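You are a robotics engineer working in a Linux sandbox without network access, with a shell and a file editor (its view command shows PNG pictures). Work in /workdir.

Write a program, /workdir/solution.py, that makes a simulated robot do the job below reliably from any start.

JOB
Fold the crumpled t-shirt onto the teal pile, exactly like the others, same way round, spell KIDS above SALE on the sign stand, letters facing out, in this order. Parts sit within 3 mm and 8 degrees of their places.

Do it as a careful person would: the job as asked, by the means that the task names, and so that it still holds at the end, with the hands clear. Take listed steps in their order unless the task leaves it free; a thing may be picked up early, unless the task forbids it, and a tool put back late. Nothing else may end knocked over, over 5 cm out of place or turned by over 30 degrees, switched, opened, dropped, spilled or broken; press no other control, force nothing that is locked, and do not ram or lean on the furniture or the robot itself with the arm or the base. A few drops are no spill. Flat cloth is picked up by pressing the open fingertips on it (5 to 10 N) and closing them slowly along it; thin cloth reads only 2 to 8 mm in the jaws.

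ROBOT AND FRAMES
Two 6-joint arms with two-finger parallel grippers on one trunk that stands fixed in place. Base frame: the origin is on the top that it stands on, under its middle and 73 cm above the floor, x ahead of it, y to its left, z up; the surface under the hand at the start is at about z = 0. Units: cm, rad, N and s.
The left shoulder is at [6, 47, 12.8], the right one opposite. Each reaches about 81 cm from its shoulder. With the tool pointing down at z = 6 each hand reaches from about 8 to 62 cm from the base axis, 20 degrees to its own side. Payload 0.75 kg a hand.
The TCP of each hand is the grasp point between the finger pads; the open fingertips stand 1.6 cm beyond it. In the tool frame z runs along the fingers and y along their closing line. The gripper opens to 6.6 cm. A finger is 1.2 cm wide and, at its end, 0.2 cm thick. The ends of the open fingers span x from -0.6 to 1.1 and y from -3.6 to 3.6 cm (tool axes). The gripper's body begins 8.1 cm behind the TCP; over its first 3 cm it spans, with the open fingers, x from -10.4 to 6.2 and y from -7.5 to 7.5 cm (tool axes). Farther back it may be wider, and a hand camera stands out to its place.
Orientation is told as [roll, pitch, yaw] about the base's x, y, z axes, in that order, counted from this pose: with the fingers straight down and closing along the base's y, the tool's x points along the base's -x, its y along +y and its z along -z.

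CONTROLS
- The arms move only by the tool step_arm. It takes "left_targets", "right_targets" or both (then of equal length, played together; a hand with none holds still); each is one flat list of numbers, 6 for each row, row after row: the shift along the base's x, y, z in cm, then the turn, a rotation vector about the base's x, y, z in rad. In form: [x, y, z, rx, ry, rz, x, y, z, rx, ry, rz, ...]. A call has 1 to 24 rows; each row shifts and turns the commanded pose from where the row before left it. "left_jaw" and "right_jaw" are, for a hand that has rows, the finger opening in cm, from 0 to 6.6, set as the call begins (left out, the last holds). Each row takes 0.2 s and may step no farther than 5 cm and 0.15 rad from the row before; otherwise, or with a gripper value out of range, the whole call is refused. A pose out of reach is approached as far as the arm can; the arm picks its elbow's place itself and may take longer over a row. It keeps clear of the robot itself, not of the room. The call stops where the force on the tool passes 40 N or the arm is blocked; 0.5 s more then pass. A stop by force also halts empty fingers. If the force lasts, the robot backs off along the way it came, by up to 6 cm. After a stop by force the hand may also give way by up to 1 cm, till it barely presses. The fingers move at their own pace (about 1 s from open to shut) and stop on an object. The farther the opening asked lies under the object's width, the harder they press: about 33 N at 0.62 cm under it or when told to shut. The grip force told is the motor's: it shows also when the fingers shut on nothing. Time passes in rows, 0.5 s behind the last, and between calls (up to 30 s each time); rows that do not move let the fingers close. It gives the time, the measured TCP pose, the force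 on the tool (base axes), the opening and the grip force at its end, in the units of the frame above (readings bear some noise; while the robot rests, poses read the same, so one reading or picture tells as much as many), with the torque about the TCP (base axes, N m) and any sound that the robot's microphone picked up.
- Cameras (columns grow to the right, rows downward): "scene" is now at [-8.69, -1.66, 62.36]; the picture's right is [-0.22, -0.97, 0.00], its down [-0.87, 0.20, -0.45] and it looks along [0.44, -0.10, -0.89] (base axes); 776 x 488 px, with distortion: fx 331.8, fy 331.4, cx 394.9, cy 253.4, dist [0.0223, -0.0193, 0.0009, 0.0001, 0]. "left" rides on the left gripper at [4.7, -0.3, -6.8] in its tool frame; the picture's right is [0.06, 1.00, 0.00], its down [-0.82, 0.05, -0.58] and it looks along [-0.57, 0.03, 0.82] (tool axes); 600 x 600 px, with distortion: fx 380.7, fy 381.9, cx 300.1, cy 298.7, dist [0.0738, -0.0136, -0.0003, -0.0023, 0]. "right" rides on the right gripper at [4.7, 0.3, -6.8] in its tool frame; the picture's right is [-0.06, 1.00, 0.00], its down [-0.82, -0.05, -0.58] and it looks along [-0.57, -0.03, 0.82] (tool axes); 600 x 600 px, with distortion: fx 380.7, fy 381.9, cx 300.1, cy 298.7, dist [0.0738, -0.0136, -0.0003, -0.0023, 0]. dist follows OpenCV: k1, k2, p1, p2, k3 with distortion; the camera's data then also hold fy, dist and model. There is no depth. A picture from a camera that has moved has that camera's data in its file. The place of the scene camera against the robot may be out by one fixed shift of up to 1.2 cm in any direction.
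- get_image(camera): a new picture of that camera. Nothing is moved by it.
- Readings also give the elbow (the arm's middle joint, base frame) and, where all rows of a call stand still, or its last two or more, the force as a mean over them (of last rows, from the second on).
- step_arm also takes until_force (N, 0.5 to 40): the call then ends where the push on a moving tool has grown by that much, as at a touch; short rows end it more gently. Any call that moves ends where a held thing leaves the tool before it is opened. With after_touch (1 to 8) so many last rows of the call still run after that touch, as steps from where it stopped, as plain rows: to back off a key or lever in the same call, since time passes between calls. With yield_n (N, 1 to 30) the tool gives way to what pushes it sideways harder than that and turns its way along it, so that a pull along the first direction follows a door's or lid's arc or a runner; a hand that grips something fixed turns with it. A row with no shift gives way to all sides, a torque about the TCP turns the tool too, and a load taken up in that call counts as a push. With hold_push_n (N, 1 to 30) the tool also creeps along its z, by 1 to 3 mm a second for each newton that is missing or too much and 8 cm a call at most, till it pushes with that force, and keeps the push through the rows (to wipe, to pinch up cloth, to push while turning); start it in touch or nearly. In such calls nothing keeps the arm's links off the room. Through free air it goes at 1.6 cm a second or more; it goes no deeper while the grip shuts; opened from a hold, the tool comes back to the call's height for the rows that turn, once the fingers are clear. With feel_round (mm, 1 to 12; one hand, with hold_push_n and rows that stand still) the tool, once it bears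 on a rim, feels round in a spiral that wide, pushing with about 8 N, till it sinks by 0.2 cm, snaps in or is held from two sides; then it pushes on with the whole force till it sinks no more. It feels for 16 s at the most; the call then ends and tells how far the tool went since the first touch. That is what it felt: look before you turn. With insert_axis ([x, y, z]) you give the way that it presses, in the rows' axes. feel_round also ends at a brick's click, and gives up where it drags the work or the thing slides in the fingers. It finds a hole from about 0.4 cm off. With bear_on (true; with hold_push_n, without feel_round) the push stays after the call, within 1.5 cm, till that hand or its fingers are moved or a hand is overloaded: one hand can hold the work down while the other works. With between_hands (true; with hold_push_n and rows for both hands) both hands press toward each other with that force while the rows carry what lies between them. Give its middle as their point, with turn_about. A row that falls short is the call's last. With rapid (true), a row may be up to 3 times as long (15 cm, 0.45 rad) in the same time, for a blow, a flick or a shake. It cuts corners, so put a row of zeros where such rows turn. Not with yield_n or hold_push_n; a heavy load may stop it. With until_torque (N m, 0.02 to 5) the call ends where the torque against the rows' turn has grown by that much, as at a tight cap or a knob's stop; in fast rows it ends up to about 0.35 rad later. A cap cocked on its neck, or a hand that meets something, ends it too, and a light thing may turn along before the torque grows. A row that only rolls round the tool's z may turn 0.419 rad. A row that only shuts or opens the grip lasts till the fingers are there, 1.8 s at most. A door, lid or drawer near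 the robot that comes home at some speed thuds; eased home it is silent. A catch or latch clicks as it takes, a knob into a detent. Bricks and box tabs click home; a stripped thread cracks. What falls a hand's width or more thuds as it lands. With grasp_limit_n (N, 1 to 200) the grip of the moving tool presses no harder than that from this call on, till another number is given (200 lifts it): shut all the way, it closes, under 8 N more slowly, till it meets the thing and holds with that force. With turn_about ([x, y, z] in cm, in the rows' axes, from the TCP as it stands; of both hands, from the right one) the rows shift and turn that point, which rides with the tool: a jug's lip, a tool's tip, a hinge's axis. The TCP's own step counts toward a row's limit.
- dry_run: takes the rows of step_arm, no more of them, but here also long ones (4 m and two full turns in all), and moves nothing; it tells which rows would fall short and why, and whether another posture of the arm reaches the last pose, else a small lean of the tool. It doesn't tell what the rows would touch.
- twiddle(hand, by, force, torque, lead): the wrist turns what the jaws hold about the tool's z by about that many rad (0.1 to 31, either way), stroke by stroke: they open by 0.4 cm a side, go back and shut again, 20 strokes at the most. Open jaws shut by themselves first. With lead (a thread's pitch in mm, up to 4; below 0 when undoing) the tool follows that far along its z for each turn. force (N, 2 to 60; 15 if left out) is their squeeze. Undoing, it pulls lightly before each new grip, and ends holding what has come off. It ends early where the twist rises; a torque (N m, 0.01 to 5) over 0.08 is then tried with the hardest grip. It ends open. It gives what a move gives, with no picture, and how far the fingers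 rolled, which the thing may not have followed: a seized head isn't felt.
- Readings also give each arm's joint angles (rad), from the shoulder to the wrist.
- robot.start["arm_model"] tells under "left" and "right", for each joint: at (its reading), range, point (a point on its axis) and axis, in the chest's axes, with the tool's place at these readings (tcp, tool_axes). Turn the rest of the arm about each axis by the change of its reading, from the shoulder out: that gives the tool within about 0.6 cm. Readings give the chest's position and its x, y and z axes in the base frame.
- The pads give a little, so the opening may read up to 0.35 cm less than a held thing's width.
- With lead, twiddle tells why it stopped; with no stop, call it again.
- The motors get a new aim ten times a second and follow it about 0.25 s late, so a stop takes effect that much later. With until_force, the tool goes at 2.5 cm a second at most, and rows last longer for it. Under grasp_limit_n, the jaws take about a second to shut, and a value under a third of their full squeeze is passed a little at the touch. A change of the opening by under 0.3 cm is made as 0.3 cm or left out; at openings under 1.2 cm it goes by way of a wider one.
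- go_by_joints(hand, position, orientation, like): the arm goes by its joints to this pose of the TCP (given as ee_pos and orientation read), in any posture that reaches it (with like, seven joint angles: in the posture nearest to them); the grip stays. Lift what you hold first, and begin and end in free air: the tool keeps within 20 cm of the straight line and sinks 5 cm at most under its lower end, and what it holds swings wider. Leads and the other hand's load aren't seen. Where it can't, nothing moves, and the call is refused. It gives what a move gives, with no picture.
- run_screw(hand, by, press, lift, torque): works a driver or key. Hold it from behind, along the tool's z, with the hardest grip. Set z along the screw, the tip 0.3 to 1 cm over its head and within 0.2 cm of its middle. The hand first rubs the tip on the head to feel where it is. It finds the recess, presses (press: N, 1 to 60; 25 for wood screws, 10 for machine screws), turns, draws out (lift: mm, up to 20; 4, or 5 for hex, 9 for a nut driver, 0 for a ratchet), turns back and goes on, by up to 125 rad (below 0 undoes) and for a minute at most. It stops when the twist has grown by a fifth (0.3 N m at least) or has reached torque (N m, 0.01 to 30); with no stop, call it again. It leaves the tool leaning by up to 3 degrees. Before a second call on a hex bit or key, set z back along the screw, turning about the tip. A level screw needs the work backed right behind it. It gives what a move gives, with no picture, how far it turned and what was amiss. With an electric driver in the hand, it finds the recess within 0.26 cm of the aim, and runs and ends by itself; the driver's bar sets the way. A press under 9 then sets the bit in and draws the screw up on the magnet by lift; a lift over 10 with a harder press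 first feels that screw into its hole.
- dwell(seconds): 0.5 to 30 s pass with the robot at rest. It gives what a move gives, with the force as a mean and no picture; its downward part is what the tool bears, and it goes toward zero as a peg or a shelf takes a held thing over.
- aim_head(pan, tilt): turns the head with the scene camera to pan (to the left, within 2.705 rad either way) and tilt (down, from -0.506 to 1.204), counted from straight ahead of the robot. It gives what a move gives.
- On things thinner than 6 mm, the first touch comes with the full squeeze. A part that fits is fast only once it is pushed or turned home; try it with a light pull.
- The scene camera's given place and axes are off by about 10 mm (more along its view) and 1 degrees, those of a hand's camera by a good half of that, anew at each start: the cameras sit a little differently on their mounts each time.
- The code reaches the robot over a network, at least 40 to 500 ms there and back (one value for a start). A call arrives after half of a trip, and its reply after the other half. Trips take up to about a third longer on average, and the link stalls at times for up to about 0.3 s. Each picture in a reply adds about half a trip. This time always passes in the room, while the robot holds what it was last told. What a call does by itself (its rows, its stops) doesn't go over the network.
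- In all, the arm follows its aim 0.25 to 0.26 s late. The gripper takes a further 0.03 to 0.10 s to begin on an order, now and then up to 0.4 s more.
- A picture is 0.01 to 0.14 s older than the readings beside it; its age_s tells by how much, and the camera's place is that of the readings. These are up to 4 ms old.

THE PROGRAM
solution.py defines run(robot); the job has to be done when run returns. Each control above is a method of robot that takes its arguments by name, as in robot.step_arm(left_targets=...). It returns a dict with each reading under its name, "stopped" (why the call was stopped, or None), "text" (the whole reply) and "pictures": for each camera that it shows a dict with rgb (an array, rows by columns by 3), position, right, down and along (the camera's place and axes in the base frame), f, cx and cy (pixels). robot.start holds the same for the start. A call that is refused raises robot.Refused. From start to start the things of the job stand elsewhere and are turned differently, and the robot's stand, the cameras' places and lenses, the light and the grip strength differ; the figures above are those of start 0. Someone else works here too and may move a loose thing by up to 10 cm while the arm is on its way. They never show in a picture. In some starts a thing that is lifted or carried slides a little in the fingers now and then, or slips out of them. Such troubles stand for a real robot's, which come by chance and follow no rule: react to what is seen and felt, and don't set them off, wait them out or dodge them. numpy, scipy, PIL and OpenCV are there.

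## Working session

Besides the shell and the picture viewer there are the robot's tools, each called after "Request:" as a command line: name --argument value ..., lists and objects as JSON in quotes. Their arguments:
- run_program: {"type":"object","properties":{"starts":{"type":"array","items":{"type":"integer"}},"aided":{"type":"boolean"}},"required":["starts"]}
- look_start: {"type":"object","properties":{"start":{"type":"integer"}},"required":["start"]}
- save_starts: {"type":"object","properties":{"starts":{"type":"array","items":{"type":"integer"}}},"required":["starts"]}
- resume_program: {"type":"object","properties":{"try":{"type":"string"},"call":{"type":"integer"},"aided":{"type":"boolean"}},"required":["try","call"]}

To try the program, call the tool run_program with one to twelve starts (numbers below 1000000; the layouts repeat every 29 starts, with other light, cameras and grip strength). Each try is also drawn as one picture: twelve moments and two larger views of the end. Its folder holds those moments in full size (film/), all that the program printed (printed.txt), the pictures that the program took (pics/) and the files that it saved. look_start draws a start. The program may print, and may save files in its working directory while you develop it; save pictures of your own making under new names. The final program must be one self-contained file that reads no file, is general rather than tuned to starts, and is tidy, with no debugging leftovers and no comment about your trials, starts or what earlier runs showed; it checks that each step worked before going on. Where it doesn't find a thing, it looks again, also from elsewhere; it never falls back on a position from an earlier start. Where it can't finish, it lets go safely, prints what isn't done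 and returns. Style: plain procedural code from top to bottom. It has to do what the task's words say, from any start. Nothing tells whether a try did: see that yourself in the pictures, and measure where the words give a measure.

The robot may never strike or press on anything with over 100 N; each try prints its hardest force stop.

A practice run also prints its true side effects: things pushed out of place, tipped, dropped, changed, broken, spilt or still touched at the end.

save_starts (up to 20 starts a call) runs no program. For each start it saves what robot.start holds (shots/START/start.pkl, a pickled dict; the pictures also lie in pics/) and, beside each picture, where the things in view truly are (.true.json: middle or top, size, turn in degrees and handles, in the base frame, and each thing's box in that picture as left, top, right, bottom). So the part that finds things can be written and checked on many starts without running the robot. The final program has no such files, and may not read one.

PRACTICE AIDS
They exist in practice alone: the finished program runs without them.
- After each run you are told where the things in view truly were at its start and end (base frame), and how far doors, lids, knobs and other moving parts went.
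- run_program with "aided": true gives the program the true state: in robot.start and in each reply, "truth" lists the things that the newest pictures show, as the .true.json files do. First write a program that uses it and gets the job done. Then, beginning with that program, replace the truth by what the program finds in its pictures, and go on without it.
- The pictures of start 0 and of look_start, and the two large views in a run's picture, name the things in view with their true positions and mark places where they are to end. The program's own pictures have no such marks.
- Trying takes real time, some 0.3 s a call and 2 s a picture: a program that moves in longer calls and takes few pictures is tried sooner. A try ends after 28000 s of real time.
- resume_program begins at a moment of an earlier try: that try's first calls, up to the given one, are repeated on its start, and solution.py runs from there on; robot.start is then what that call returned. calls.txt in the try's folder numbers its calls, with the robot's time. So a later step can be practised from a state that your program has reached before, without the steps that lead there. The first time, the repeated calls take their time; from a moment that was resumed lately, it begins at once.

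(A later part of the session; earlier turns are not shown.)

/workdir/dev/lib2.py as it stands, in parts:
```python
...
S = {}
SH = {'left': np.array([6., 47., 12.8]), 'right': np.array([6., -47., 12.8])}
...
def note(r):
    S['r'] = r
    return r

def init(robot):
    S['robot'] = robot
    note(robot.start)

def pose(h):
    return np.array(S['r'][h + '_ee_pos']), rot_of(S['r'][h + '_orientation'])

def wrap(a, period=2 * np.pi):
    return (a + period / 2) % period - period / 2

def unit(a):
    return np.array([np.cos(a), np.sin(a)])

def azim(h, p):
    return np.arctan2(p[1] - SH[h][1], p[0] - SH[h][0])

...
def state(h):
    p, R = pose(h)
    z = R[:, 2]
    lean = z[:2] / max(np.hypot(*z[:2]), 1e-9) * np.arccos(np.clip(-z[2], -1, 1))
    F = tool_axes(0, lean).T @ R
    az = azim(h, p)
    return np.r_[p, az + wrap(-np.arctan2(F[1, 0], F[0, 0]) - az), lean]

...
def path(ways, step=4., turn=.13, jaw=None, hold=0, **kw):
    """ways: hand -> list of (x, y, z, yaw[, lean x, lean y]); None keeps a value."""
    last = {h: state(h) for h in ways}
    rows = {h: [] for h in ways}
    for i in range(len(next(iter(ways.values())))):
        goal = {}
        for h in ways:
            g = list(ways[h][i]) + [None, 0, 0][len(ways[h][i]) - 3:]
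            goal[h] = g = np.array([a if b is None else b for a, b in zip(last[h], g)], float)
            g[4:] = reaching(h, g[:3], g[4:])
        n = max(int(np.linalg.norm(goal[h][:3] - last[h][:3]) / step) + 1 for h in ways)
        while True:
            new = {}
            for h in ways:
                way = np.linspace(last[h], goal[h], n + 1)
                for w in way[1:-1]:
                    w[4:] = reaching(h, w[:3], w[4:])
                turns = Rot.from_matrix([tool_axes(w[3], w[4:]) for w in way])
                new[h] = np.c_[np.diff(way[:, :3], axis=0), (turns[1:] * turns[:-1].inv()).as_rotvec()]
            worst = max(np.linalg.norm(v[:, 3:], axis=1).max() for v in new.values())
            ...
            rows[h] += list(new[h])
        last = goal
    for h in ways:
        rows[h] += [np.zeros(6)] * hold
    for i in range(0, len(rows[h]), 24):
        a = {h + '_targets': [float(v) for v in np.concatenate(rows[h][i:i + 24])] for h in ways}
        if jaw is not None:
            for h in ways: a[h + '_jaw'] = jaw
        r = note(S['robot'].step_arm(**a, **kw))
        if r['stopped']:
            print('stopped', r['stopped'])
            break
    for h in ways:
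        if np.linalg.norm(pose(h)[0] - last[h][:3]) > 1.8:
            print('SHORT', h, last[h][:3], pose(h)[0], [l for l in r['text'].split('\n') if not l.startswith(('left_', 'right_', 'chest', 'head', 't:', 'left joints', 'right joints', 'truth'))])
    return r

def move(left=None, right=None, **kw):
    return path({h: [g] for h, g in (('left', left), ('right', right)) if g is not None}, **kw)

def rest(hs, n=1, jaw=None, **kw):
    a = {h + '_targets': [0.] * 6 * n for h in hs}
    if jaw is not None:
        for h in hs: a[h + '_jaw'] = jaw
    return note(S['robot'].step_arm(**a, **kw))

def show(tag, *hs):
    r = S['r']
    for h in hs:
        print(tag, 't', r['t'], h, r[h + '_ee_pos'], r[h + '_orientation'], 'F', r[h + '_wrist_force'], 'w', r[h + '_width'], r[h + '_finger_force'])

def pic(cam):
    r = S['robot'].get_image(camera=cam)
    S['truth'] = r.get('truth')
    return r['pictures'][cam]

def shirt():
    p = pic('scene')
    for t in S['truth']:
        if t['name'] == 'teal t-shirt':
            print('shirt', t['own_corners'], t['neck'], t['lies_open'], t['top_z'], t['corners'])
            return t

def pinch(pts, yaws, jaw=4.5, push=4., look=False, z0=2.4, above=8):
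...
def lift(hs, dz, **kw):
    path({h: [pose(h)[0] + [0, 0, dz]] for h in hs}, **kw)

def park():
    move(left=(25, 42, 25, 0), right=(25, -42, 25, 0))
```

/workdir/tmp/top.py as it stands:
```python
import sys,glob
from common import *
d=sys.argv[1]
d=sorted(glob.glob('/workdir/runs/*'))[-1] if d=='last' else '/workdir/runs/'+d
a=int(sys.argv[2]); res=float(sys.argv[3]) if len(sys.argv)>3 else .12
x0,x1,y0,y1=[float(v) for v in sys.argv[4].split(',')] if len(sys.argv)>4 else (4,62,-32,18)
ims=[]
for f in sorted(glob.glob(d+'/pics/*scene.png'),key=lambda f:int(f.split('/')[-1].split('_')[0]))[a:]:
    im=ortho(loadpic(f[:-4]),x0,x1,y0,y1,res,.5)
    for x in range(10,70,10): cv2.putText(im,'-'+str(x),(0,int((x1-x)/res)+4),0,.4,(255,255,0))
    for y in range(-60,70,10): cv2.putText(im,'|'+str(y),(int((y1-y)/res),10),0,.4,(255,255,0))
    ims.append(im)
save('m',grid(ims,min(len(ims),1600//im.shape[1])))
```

View /workdir/tmp/m.png

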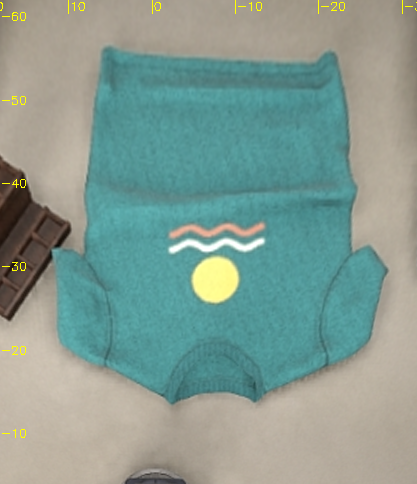

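```bash
cd /workdir; python3 - <<'EOF'
s=open('dev/lib2.py').read()
s=s.replace("""    note(robot.start)
""","""    note(robot.start)
    S['aim'] = {h: state(h) for h in SH}
""")
s=s.replace("last = {h: state(h) for h in ways}","last = {h: S['aim'][h] for h in ways}")
s=s.replace("""    for h in ways:
        if np.linalg.norm(pose(h)[0] - last[h][:3]) > 1.8:
""","""    for h in ways:
        S['aim'][h] = last[h]
        if r['stopped'] or 'out of reach' in r['text']:
            S['aim'][h] = state(h)
        if np.linalg.norm(pose(h)[0] - last[h][:3]) > 1.8:
""")
s=s.replace("""    return note(S['robot'].step_arm(**a, **kw))

""","""    r = note(S['robot'].step_arm(**a, **kw))
    if 'hold_push_n' in kw:
        for h in hs:
            z = pose(h)[1][:, 2]
            S['aim'][h][:3] += z * ((pose(h)[0] - S['aim'][h][:3]) @ z + .5)
    return r

""")
s=s.replace("path({h: [pose(h)[0] + [0, 0, dz]] for h in hs}, **kw)","path({h: [S['aim'][h][:3] + [0, 0, dz]] for h in hs}, **kw)")
s+='''
def arc(a, b, z0=1.9, z1=2.6, k=.5, n=8):
    a, b = np.array(a, float), np.array(b, float)
    return [(*(a + (b - a) * (1 - np.cos(t)) / 2), z0 + (z1 - z0) * t / np.pi + np.sin(t) * k * np.linalg.norm(b - a)) for t in np.linspace(0, np.pi, n + 1)[1:]]
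'''
open('dev/lib2.py','w').write(s)
EOF
cat > dev/e9.py <<'EOF'

def run(robot):
    init(robot)
    H = ('left', 'right')
    c = -7.; f = 9.85
    pinch({'left': (52.5, 7.3), 'right': (26, 12.)}, {'left': 0, 'right': 0}, jaw=4)
    path({'left': arc((52.5, 7.3), (52.5, 2 * (c + f) - 5.3), k=.6), 'right': arc((26, 12), (26, 2 * (c + f) - 10))})
    show('low', *H)
    pic('left'); pic('right')
    rest(H, jaw=2.5)
    lift(H, 8)
    park()
    shirt()
    H = ('right',)
    pinch({'right': (26, -25.7)}, {'right': 0}, jaw=4)
    path({'right': arc((26, -25.7), (26, 2 * (c - f) + 23.7))})
    rest(H, jaw=2.5)
    lift(H, 8)
    shirt()
    pinch({'right': (51.5, -22)}, {'right': 0}, jaw=4)
    path({'right': arc((51.5, -22), (51.5, 2 * (c - f) + 20), k=.6)})
    rest(H, jaw=2.5)
    lift(H, 8)
    park()
    shirt()
EOF
cat dev/lib2.py dev/e9.py > solution.py
```

```text
(no output)
```

Request:
resume_program --try "011_start7" --call 87 --aided true

```text
start 7: the program ran to its end; ended at 198 s after 28 calls; force stops 0; side effects: none; picture: runs/012_start7/film.png
truly, at the start (base frame, cm): teal t-shirt middle [30.2, -8.1, 3.0], its own corners (two of the hem, then the upper outer ends) [[31.0, -15.2, 0.2], [30.4, -9.7, 0.1], [40.4, -4.5, 0.1], [22.7, -14.1, 0.1]], the middle of its top edge [32.9, 0.6, 0.4], 20% lying open; sign stand middle [31.8, 18.2, 2.7], turned -34.0 degrees; letter block middle [37.7, -41.7, 2.0], turned 80.0 degrees; letter block middle [33.1, -45.6, 2.0], turned -87.0 degrees; letter block middle [39.9, -50.8, 2.0], turned -99.0 degrees; letter block middle [33.1, -35.2, 2.0], turned -83.0 degrees; letter block middle [25.7, -50.7, 1.5], turned -174.0 degrees; letter block middle [39.9, -45.6, 2.0],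 turned -83.0 degrees; letter block middle [33.1, -40.4, 2.0], turned -99.0 degrees; letter block middle [39.9, -35.2, 2.0], turned -99.0 degrees; folded teal t-shirt middle [32.3, 42.5, 3.1], turned -89.0 degrees; folded teal t-shirt middle [32.5, 42.1, 1.0], turned -90.0 degrees; sorting tub middle [60.3, 36.1, 3.0], turned -95.0 degrees; letter tray middle [36.5, -43.0, 0.6], turned -90.0 degrees; orange shorts middle [56.7, -47.9, 3.6], its own corners (two of the hem, then the upper outer ends) [[61.5, -51.9, 0.5], [59.5, -40.9, 0.5], [61.8, -39.2, 3.0], [65.8, -52.2, 0.9]], the middle of its top edge [57.5, -39.4, 4.9], 19% lying open
truly, at the end (base frame, cm): teal t-shirt middle [34.8, -9.2, 0.6], its own corners (two of the hem, then the upper outer ends) [[56.8, -21.2, 0.3], [55.7, -1.2, 1.8], [23.5, -1.6, 1.4], [26.2, -22.2, 0.1]], the middle of its top edge [15.3, -6.6, 0.2], 74% lying open; sign stand middle [31.8, 18.2, 2.7], turned -34.0 degrees; letter block middle [37.7, -41.7, 2.0], turned 80.0 degrees; letter block middle [33.1, -45.6, 2.0], turned -87.0 degrees; letter block middle [39.9, -50.8, 2.0], turned -99.0 degrees; letter block middle [33.1, -35.2, 2.0], turned -83.0 degrees; letter block middle [25.7, -50.7, 1.5], turned -174.0 degrees; letter block middle [39.9, -45.6, 2.0], turned -83.0 degrees; letter block middle [33.1, -40.4, 2.0], turned -99.0 degrees; letter block middle [39.9, -35.2, 2.0], turned -99.0 degrees; folded teal t-shirt middle [32.3, 42.5, 3.1], turned -89.0 degrees; folded teal t-shirt middle [32.5, 42.1, 1.0], turned -90.0 degrees; letter tray middle [36.5, -43.0, 0.6], turned -90.0 degrees; orange shorts middle [56.7, -47.9, 3.6], its own corners (two of the hem, then the upper outer ends) [[61.5, -51.9, 0.5], [59.5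, -40.9, 0.5], [61.8, -39.2, 3.0], [65.8, -52.2, 0.9]], the middle of its top edge [57.5, -39.4, 4.9], 19% lying open; sorting tub middle [56.5, -47.0, 3.0], turned -90.0 degrees; sorting tub middle [60.3, 36.1, 3.0], turned -95.0 degrees
```

```bash
cd /workdir; d=$(ls -d runs/* | tail -1); echo $d; cat $d/log.txt | cut -c1-200; tail -1 $d/calls.txt; cd tmp; python3 top.py last -3
```

```text
runs/012_start7
down t 158.2 left [52.06, 7.61, 1.95] [-0.124, -0.152, 0.014] F [-10.9, 8.6, 9.5] w 4.03 1.7
down t 158.2 right [25.84, 11.67, 2.51] [0.225, -0.086, -0.012] F [-2.0, -7.7, 4.7] w 3.95 0.1
shut t 160.5 left [52.15, 7.5, 1.89] [-0.127, -0.154, 0.009] F [-1.9, 1.1, 4.9] w 0.29 29.5
shut t 160.5 right [25.83, 11.7, 2.24] [0.225, -0.084, -0.012] F [-0.2, -1.8, 6.7] w 0.26 29.9
low t 162.7 left [51.81, 1.02, 2.46] [-0.286, -0.286, 0.039] F [-4.6, 4.6, 0.9] w 0.29 29.9
low t 162.7 right [25.59, -4.6, 2.45] [-0.011, -0.003, -0.004] F [0.8, 3.9, 6.0] w 0.26 30.3
SHORT left [52.5  0.4 10.6] [51.91  0.7   8.57] []
shirt [[56.9, -19.3, 0.2], [55.2, 0.3, 1.8], [23.3, -1.5, 1.4], [26.2, -22.3, 0.1]] [15.2, -6.5, 0.2] 0.73 3.6 [[56.3, 3.4, 1.3], [15.7, 2.2, 0.5], [21.6, -25.6, 0.5], [57.4, -20.1, 0.3]]
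down t 174.2 right [25.7, -26.03, 2.55] [-0.002, -0.002, -0.007] F [0.5, -0.3, 1.5] w 3.98 0.1
shut t 177.7 right [25.78, -25.94, 1.75] [0.005, -0.009, 0.0] F [-0.4, 0.9, 5.3] w 0.0 23.3
shirt [[56.9, -19.3, 0.2], [55.2, 0.3, 1.8], [23.3, -1.6, 1.4], [26.2, -22.2, 0.1]] [15.2, -6.6, 0.2] 0.73 3.6 [[56.3, 3.4, 1.3], [15.7, 2.2, 0.5], [21.7, -25.6, 0.3], [57.4, -20.1, 0.3]]
down t 187.4 right [51.14, -22.31, 1.85] [-0.002, 0.002, -0.007] F [0.6, 0.0, 1.4] w 4.0 0.3
shut t 190.1 right [51.17, -22.23, 1.78] [0.002, 0.0, -0.001] F [-3.6, -0.5, 5.9] w 0.0 23.6
SHORT right [ 51.5 -13.7  10.6] [ 51.04 -14.1    8.54] []
shirt [[56.8, -21.2, 0.3], [55.7, -1.2, 1.8], [23.5, -1.6, 1.4], [26.2, -22.2, 0.1]] [15.3, -6.6, 0.2] 0.74 3.6 [[56.9, 2.0, 1.3], [15.7, 2.2, 0.5], [21.7, -25.6, 0.3], [57.2, -21.9, 0.8]]
115 197.8 s get_image
```

View /workdir/tmp/m.png

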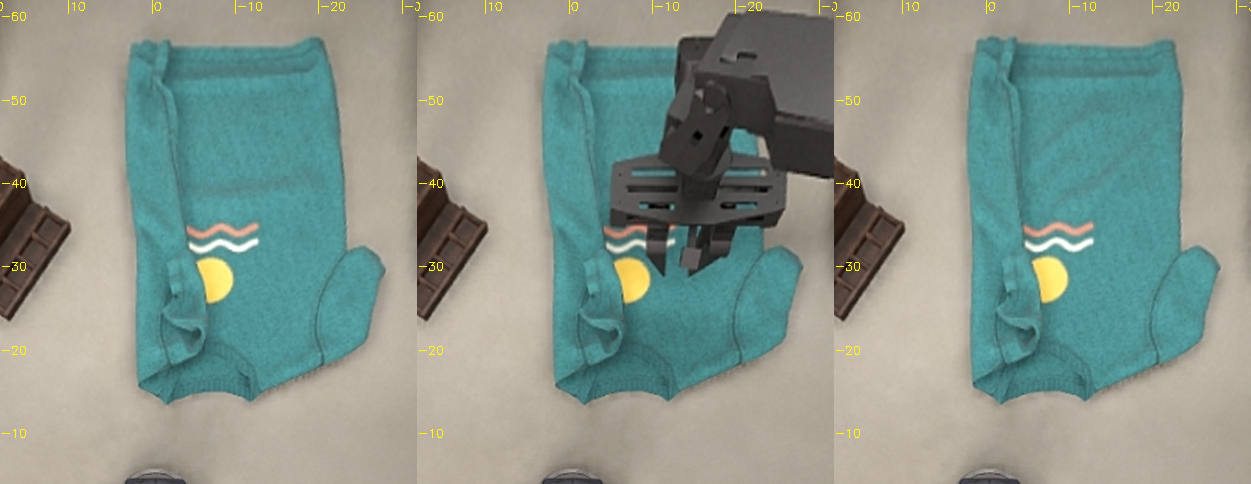

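```bash
cd /workdir; cat > dev/e10.py <<'EOF'

def run(robot):
    init(robot)
    c = -7.; f = 9.85
    H = ('right',)
    pinch({'right': (25, -24.3)}, {'right': 0}, jaw=4.4, z0=2.8)
    path({'right': arc((25, -24.3), (25, 2 * (c - f) + 22.1))})
    rest(H, jaw=3)
    lift(H, 8)
    move(right=(40, -35, 14, 0))
    shirt()
    pinch({'right': (53, -20.7)}, {'right': 0}, jaw=4.4)
    path({'right': arc((53, -20.7), (53, 2 * (c - f) + 18.5), k=.6)})
    rest(H, jaw=3)
    lift(H, 8)
    park()
    shirt()
EOF
cat dev/lib2.py dev/e10.py > solution.py
```

```text
(no output)
```

Request:
resume_program --try "012_start7" --call 115 --aided true

```text
start 7: the program ran to its end; ended at 227 s after 18 calls; force stops 0; side effects: none; picture: runs/013_start7/film.png
truly, at the start (base frame, cm): teal t-shirt middle [30.2, -8.1, 3.0], its own corners (two of the hem, then the upper outer ends) [[31.0, -15.2, 0.2], [30.4, -9.7, 0.1], [40.4, -4.5, 0.1], [22.7, -14.1, 0.1]], the middle of its top edge [32.9, 0.6, 0.4], 20% lying open; sign stand middle [31.8, 18.2, 2.7], turned -34.0 degrees; letter block middle [37.7, -41.7, 2.0], turned 80.0 degrees; letter block middle [33.1, -45.6, 2.0], turned -87.0 degrees; letter block middle [39.9, -50.8, 2.0], turned -99.0 degrees; letter block middle [33.1, -35.2, 2.0], turned -83.0 degrees; letter block middle [25.7, -50.7, 1.5], turned -174.0 degrees; letter block middle [39.9, -45.6, 2.0], turned -83.0 degrees; letter block middle [33.1, -40.4, 2.0], turned -99.0 degrees; letter block middle [39.9, -35.2, 2.0], turned -99.0 degrees; folded teal t-shirt middle [32.3, 42.5, 3.1], turned -89.0 degrees; folded teal t-shirt middle [32.5, 42.1, 1.0], turned -90.0 degrees; sorting tub middle [60.3, 36.1,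 3.0], turned -95.0 degrees; letter tray middle [36.5, -43.0, 0.6], turned -90.0 degrees; orange shorts middle [56.7, -47.9, 3.6], its own corners (two of the hem, then the upper outer ends) [[61.5, -51.9, 0.5], [59.5, -40.9, 0.5], [61.8, -39.2, 3.0], [65.8, -52.2, 0.9]], the middle of its top edge [57.5, -39.4, 4.9], 19% lying open
truly, at the end (base frame, cm): teal t-shirt middle [34.8, -9.0, 0.8], its own corners (two of the hem, then the upper outer ends) [[56.5, -16.1, 1.9], [55.9, -3.3, 1.6], [23.6, -2.7, 1.4], [22.4, -17.7, 2.4]], the middle of its top edge [15.4, -7.6, 0.2], 57% lying open; sign stand middle [31.8, 18.2, 2.7], turned -34.0 degrees; letter block middle [37.7, -41.7, 2.0], turned 80.0 degrees; letter block middle [33.1, -45.6, 2.0], turned -87.0 degrees; letter block middle [39.9, -50.8, 2.0], turned -99.0 degrees; letter block middle [33.1, -35.2, 2.0], turned -83.0 degrees; letter block middle [25.7, -50.7, 1.5], turned -174.0 degrees; letter block middle [39.9, -45.6, 2.0], turned -83.0 degrees; letter block middle [33.1, -40.4, 2.0], turned -99.0 degrees; letter block middle [39.9, -35.2, 2.0], turned -99.0 degrees; folded teal t-shirt middle [32.3, 42.5, 3.1], turned -89.0 degrees; folded teal t-shirt middle [32.5, 42.1, 1.0], turned -90.0 degrees; letter tray middle [36.5, -43.0, 0.6], turned -90.0 degrees; orange shorts middle [56.7, -47.9, 3.6], its own corners (two of the hem, then the upper outer ends) [[61.5, -51.9, 0.5], [59.5, -40.9, 0.5], [61.8, -39.2, 3.0], [65.8, -52.2, 0.9]], the middle of its top edge [57.5, -39.4, 4.9], 19% lying open; sorting tub middle [56.5, -47.0, 3.0], turned -90.0 degrees; sorting tub middle [60.3, 36.1, 3.0], turned -95.0 degrees
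```

```bash
cd /workdir; d=$(ls -d runs/* | tail -1); echo $d; cat $d/log.txt | cut -c1-200; tail -1 $d/calls.txt; cd tmp; python3 top.py last -2
```

```text
runs/013_start7
down t 202.4 right [24.78, -24.51, 2.48] [-0.004, -0.003, -0.002] F [1.0, 0.4, 2.0] w 4.39 0.0
shut t 205.2 right [24.78, -24.39, 2.11] [-0.002, -0.005, 0.002] F [-0.1, -0.1, 5.5] w 0.23 29.6
shirt [[56.5, -21.6, 0.4], [55.5, -1.2, 1.7], [23.3, -2.6, 1.4], [22.4, -17.7, 2.4]] [15.2, -7.7, 0.3] 0.61 3.5 [[15.6, 0.9, 0.5], [17.1, -18.1, 1.0], [57.0, -21.8, 1.2], [56.6, 2.0, 1.3]]
down t 216.8 right [52.8, -21.02, 1.84] [0.0, 0.0, 0.002] F [0.5, -0.6, 4.4] w 4.42 0.1
shut t 219.1 right [52.6, -20.7, 1.78] [0.0, 0.0, 0.003] F [-1.8, 0.2, 5.8] w 0.34 29.9
SHORT right [ 53.  -15.2  10.6] [ 52.65 -15.62   8.63] []
shirt [[56.5, -16.1, 1.9], [55.9, -3.3, 1.6], [23.6, -2.7, 1.4], [22.4, -17.7, 2.4]] [15.4, -7.6, 0.2] 0.57 3.5 [[57.2, -0.1, 1.3], [16.0, 1.1, 0.6], [17.1, -18.0, 1.0], [56.4, -18.6, 0.2]]
133 227.0 s get_image
```

View /workdir/tmp/m.png

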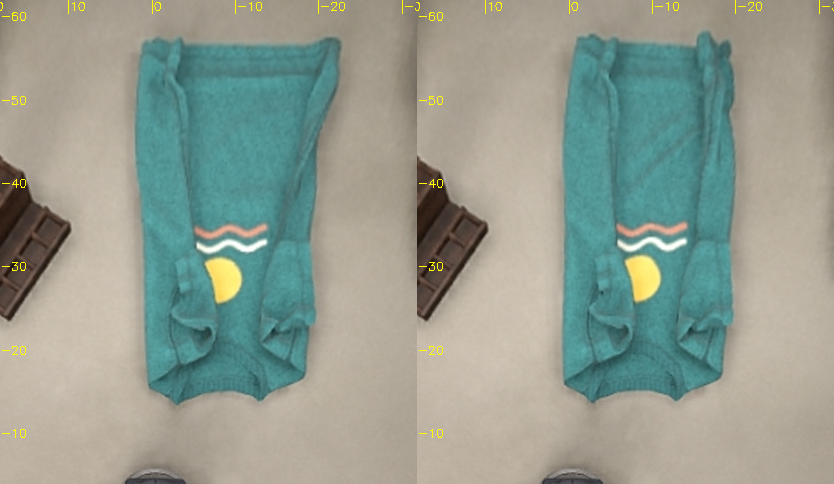

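```bash
cd /workdir; cat >> dev/lib2.py <<'EOF'

def nip(pts, outs, jaw=4.4, push=4., z0=2.8, look=False, follow=True):
    """pts: where the inner finger lands; outs: direction from it to the outer finger."""
    yaw = {h: azim(h, pts[h]) + wrap(outs[h] - Y - azim(h, pts[h]), np.pi) for h in pts}
    at = {h: np.array(pts[h]) + unit(outs[h]) * jaw / 2 for h in pts}
    path({h: [(*at[h], 8, yaw[h])] for h in pts}, jaw=jaw)
    path({h: [(*at[h], z0, yaw[h])] for h in pts}, step=2)
    rest(pts, 3, hold_push_n=push)
    show('down', *pts)
    if look:
        for h in pts: pic(h)
    a = {}
    for h in pts:
        d = -unit(outs[h]) * jaw / 2 * follow
        a[h + '_targets'] = [float(v) for k in (.4, .3, .3, 0, 0) for v in (*(d * k), 0, 0, 0, 0)]
        a[h + '_jaw'] = 0
        S['aim'][h][:2] += d
    note(S['robot'].step_arm(**a, hold_push_n=push))
    for h in pts:
        S['aim'][h][2] = pose(h)[0][2] - .5
    show('shut', *pts)
    if look:
        for h in pts: pic(h)
EOF
cat > dev/e11.py <<'EOF'

def run(robot):
    init(robot)
    H = ('left', 'right')
    nip({'left': (53.7, -2.9), 'right': (53.5, -15.5)}, {'left': np.pi / 4, 'right': -np.pi / 4}, jaw=5)
    path({'left': arc((53.7, -2.9), (20.7, -2.4), k=.42, z1=3.6), 'right': arc((53.5, -15.5), (20.9, -15.2), k=.42, z1=3.6)})
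    show('low', *H)
    rest(H, jaw=3)
    lift(H, 9)
    park()
    shirt()
EOF
cat dev/lib2.py dev/e11.py > solution.py
```

```text
(no output)
```

Request:
resume_program --try "013_start7" --call 133 --aided true

```text
start 7: the program ran to its end; ended at 244 s after 9 calls; force stops 0; side effects: none; picture: runs/014_start7/film.png
truly, at the start (base frame, cm): teal t-shirt middle [30.2, -8.1, 3.0], its own corners (two of the hem, then the upper outer ends) [[31.0, -15.2, 0.2], [30.4, -9.7, 0.1], [40.4, -4.5, 0.1], [22.7, -14.1, 0.1]], the middle of its top edge [32.9, 0.6, 0.4], 20% lying open; sign stand middle [31.8, 18.2, 2.7], turned -34.0 degrees; letter block middle [37.7, -41.7, 2.0], turned 80.0 degrees; letter block middle [33.1, -45.6, 2.0], turned -87.0 degrees; letter block middle [39.9, -50.8, 2.0], turned -99.0 degrees; letter block middle [33.1, -35.2, 2.0], turned -83.0 degrees; letter block middle [25.7, -50.7, 1.5], turned -174.0 degrees; letter block middle [39.9, -45.6, 2.0], turned -83.0 degrees; letter block middle [33.1, -40.4, 2.0], turned -99.0 degrees; letter block middle [39.9, -35.2, 2.0], turned -99.0 degrees; folded teal t-shirt middle [32.3, 42.5, 3.1], turned -89.0 degrees; folded teal t-shirt middle [32.5, 42.1, 1.0], turned -90.0 degrees; sorting tub middle [60.3, 36.1, 3.0], turned -95.0 degrees; letter tray middle [36.5, -43.0, 0.6], turned -90.0 degrees; orange shorts middle [56.7, -47.9, 3.6], its own corners (two of the hem, then the upper outer ends) [[61.5, -51.9, 0.5], [59.5, -40.9, 0.5], [61.8, -39.2, 3.0], [65.8, -52.2, 0.9]], the middle of its top edge [57.5, -39.4, 4.9], 19% lying open
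truly, at the end (base frame, cm): teal t-shirt middle [25.3, -8.6, 1.5], its own corners (two of the hem, then the upper outer ends) [[24.0, -15.4, 4.3], [20.1, -4.5, 4.2], [23.4, -2.8, 0.8], [21.6, -17.4, 1.2]], the middle of its top edge [15.3, -7.3, 0.4], 26% lying open; sign stand middle [31.8, 18.2, 2.7], turned -34.0 degrees; letter block middle [37.7, -41.7, 2.0], turned 80.0 degrees; letter block middle [33.1, -45.6, 2.0], turned -87.0 degrees; letter block middle [39.9, -50.8, 2.0], turned -99.0 degrees; letter block middle [33.1, -35.2, 2.0], turned -83.0 degrees; letter block middle [25.7, -50.7, 1.5], turned -174.0 degrees; letter block middle [39.9, -45.6, 2.0], turned -83.0 degrees; letter block middle [33.1, -40.4, 2.0], turned -99.0 degrees; letter block middle [39.9, -35.2, 2.0], turned -99.0 degrees; folded teal t-shirt middle [32.3, 42.5, 3.1], turned -89.0 degrees; folded teal t-shirt middle [32.5, 42.1, 1.0], turned -90.0 degrees; letter tray middle [36.5, -43.0, 0.6], turned -90.0 degrees; orange shorts middle [56.7, -47.9, 3.6], its own corners (two of the hem, then the upper outer ends) [[61.5, -51.9, 0.5], [59.5, -40.9, 0.5], [61.8, -39.2, 3.0], [65.8, -52.2, 0.9]], the middle of its top edge [57.5, -39.4, 4.9], 19% lying open; sorting tub middle [56.5, -47.0, 3.0], turned -90.0 degrees; sorting tub middle [60.3, 36.1, 3.0], turned -95.0 degrees
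```

```bash
cd /workdir; d=$(ls -d runs/* | tail -1); echo $d; cat $d/log.txt | cut -c1-250; tail -1 $d/calls.txt; cd tmp; python3 top.py last -1 .08 8,45,-25,10
```

```text
runs/014_start7
down t 233.1 left [55.52, -0.93, 2.37] [0.005, -0.593, -0.778] F [-6.4, 6.1, 5.2] w 4.97 0.1
down t 233.1 right [55.14, -17.45, 2.08] [-0.004, -0.019, 0.785] F [1.1, 0.7, 7.2] w 5.04 0.6
shut t 234.7 left [54.0, -2.92, 2.25] [0.01, -0.597, -0.787] F [-7.1, 7.4, 5.6] w 0.42 8.6
shut t 234.7 right [53.71, -15.94, 2.04] [-0.003, -0.017, 0.782] F [6.9, 4.1, 6.5] w 0.26 30.4
SHORT right [ 20.9 -15.2   3.6] [ 22.72 -16.96   4.45] []
low t 238.6 left [20.61, -2.18, 4.65] [0.005, -0.005, -0.74] F [-4.9, 9.1, 7.4] w 0.39 7.4
low t 238.6 right [22.72, -16.96, 4.45] [-0.012, 0.021, 0.646] F [5.9, -10.9, -3.4] w 0.26 29.6
SHORT right [ 20.9 -15.2  12.6] [ 22.55 -17.02  12.24] []
shirt [[24.0, -15.4, 4.3], [20.1, -4.5, 4.2], [23.4, -2.8, 0.8], [21.6, -17.4, 1.2]] [15.3, -7.3, 0.4] 0.26 6.4 [[33.7, 1.7, 1.7], [16.0, 1.1, 0.5], [16.8, -17.6, 0.9], [33.5, -18.3, 1.7]]
142 244.2 s get_image
```

View /workdir/tmp/m.png

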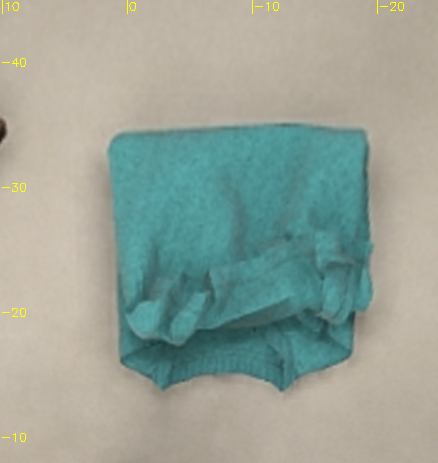

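```bash
cd /workdir; ls; ls dev tmp runs; cat dev/lib2.py
```

```text
dev
pics
runs
shots
solution.py
start0
tmp
dev:
e1.py
e10.py
e11.py
e2.py
e3.py
e4.py
e5.py
e6.py
e7.py
e8.py
e9.py
lib0.py
lib1.py
lib2.py

runs:
003_start4
004_start4
005_start0
005_start1
005_start3
005_start7
006_start7
007_start7
008_start7
009_start0
009_start21
009_start9
010_start7
011_start7
012_start7
013_start7
014_start7

tmp:
common.py
m.png
m0.png
m1.png
m2.png
m3.png
m4.png
show.py
top.py
import time, json, pickle, builtins
import numpy as np, cv2
from scipy.spatial.transform import Rotation as Rot

R0 = np.diag([-1., 1., -1.])
S = {}
SH = {'left': np.array([6., 47., 12.8]), 'right': np.array([6., -47., 12.8])}
X, Y = 0., np.pi / 2

def print(*a):
    with open('log.txt', 'a') as f:
        builtins.print(*a, file=f)

def rot_of(rpy):
    return Rot.from_euler('xyz', rpy).as_matrix() @ R0

def note(r):
    S['r'] = r
    return r

def init(robot):
    S['robot'] = robot
    note(robot.start)
    S['aim'] = {h: state(h) for h in SH}

def pose(h):
    return np.array(S['r'][h + '_ee_pos']), rot_of(S['r'][h + '_orientation'])

def wrap(a, period=2 * np.pi):
    return (a + period / 2) % period - period / 2

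def unit(a):
    return np.array([np.cos(a), np.sin(a)])

def azim(h, p):
    return np.arctan2(p[1] - SH[h][1], p[0] - SH[h][0])

def tool_axes(yaw, lean):
    return Rot.from_rotvec([lean[1], -lean[0], 0]).as_matrix() @ Rot.from_euler('z', yaw).as_matrix() @ R0

def state(h):
    p, R = pose(h)
    z = R[:, 2]
    lean = z[:2] / max(np.hypot(*z[:2]), 1e-9) * np.arccos(np.clip(-z[2], -1, 1))
    F = tool_axes(0, lean).T @ R
    az = azim(h, p)
    return np.r_[p, az + wrap(-np.arctan2(F[1, 0], F[0, 0]) - az), lean]

def can_reach(h, p, lean):
    z = tool_axes(0, lean)[:, 2]
    w = p - 20 * z - SH[h]
    d = np.linalg.norm(w)
    if not 14 < d < 58.3:
        return False
    drop = np.arcsin(w[2] / d) - np.arccos((d * d + 30 ** 2 - 30.6 ** 2) / (60 * d))
    fore = np.r_[w[:2] / np.hypot(*w[:2]) * np.cos(drop), np.sin(drop)]
    return fore @ z > np.cos(2.08)

def reaching(h, p, lean):
    out = unit(azim(h, p))
    for t in np.arange(0, 2.3, .02):
        if can_reach(h, p, lean + t * out):
            return lean + t * out
    return lean

def path(ways, step=4., turn=.13, jaw=None, hold=0, **kw):
    """ways: hand -> list of (x, y, z, yaw[, lean x, lean y]); None keeps a value."""
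    last = {h: S['aim'][h] for h in ways}
    rows = {h: [] for h in ways}
    for i in range(len(next(iter(ways.values())))):
        goal = {}
        for h in ways:
            g = list(ways[h][i]) + [None, 0, 0][len(ways[h][i]) - 3:]
            goal[h] = g = np.array([a if b is None else b for a, b in zip(last[h], g)], float)
            g[4:] = reaching(h, g[:3], g[4:])
        n = max(int(np.linalg.norm(goal[h][:3] - last[h][:3]) / step) + 1 for h in ways)
        while True:
            new = {}
            for h in ways:
                way = np.linspace(last[h], goal[h], n + 1)
                for w in way[1:-1]:
                    w[4:] = reaching(h, w[:3], w[4:])
                turns = Rot.from_matrix([tool_axes(w[3], w[4:]) for w in way])
                new[h] = np.c_[np.diff(way[:, :3], axis=0), (turns[1:] * turns[:-1].inv()).as_rotvec()]
            worst = max(np.linalg.norm(v[:, 3:], axis=1).max() for v in new.values())
            if worst <= turn or n > 60:
                break
            n += 1
        for h in ways:
            rows[h] += list(new[h])
        last = goal
    for h in ways:
        rows[h] += [np.zeros(6)] * hold
    for i in range(0, len(rows[h]), 24):
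        a = {h + '_targets': [float(v) for v in np.concatenate(rows[h][i:i + 24])] for h in ways}
        if jaw is not None:
            for h in ways: a[h + '_jaw'] = jaw
        r = note(S['robot'].step_arm(**a, **kw))
        if r['stopped']:
            print('stopped', r['stopped'])
            break
    for h in ways:
        S['aim'][h] = last[h]
        if r['stopped'] or 'out of reach' in r['text']:
            S['aim'][h] = state(h)
        if np.linalg.norm(pose(h)[0] - last[h][:3]) > 1.8:
            print('SHORT', h, last[h][:3], pose(h)[0], [l for l in r['text'].split('\n') if not l.startswith(('left_', 'right_', 'chest', 'head', 't:', 'left joints', 'right joints', 'truth'))])
    return r

def move(left=None, right=None, **kw):
    return path({h: [g] for h, g in (('left', left), ('right', right)) if g is not None}, **kw)

def rest(hs, n=1, jaw=None, **kw):
    a = {h + '_targets': [0.] * 6 * n for h in hs}
    if jaw is not None:
        for h in hs: a[h + '_jaw'] = jaw
    r = note(S['robot'].step_arm(**a, **kw))
    if 'hold_push_n' in kw:
        for h in hs:
            z = pose(h)[1][:, 2]
            S['aim'][h][:3] += z * ((pose(h)[0] - S['aim'][h][:3]) @ z + .5)
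    return r

def show(tag, *hs):
    r = S['r']
    for h in hs:
        print(tag, 't', r['t'], h, r[h + '_ee_pos'], r[h + '_orientation'], 'F', r[h + '_wrist_force'], 'w', r[h + '_width'], r[h + '_finger_force'])

def pic(cam):
    r = S['robot'].get_image(camera=cam)
    S['truth'] = r.get('truth')
    return r['pictures'][cam]

def shirt():
    p = pic('scene')
    for t in S['truth']:
        if t['name'] == 'teal t-shirt':
            print('shirt', t['own_corners'], t['neck'], t['lies_open'], t['top_z'], t['corners'])
            return t

def pinch(pts, yaws, jaw=4.5, push=4., look=False, z0=2.4, above=8):
    path({h: [(*pts[h], above, yaws[h])] for h in pts}, jaw=jaw)
    path({h: [(*pts[h], z0, yaws[h])] for h in pts}, step=2)
    rest(pts, 3, hold_push_n=push)
    show('down', *pts)
    rest(pts, 4, jaw=0, hold_push_n=push)
    show('shut', *pts)
    if look:
        for h in pts: pic(h)

def lift(hs, dz, **kw):
    path({h: [S['aim'][h][:3] + [0, 0, dz]] for h in hs}, **kw)

def park():
    move(left=(25, 42, 25, 0), right=(25, -42, 25, 0))

def arc(a, b, z0=1.9, z1=2.6, k=.5, n=8):
    a, b = np.array(a, float), np.array(b, float)
    return [(*(a + (b - a) * (1 - np.cos(t)) / 2), z0 + (z1 - z0) * t / np.pi + np.sin(t) * k * np.linalg.norm(b - a)) for t in np.linspace(0, np.pi, n + 1)[1:]]

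def nip(pts, outs, jaw=4.4, push=4., z0=2.8, look=False, follow=True):
    """pts: where the inner finger lands; outs: direction from it to the outer finger."""
    yaw = {h: azim(h, pts[h]) + wrap(outs[h] - Y - azim(h, pts[h]), np.pi) for h in pts}
    at = {h: np.array(pts[h]) + unit(outs[h]) * jaw / 2 for h in pts}
    path({h: [(*at[h], 8, yaw[h])] for h in pts}, jaw=jaw)
    path({h: [(*at[h], z0, yaw[h])] for h in pts}, step=2)
    rest(pts, 3, hold_push_n=push)
    show('down', *pts)
    if look:
        for h in pts: pic(h)
    a = {}
    for h in pts:
        d = -unit(outs[h]) * jaw / 2 * follow
        a[h + '_targets'] = [float(v) for k in (.4, .3, .3, 0, 0) for v in (*(d * k), 0, 0, 0, 0)]
        a[h + '_jaw'] = 0
        S['aim'][h][:2] += d
    note(S['robot'].step_arm(**a, hold_push_n=push))
    for h in pts:
        S['aim'][h][2] = pose(h)[0][2] - .5
    show('shut', *pts)
    if look:
        for h in pts: pic(h)
```

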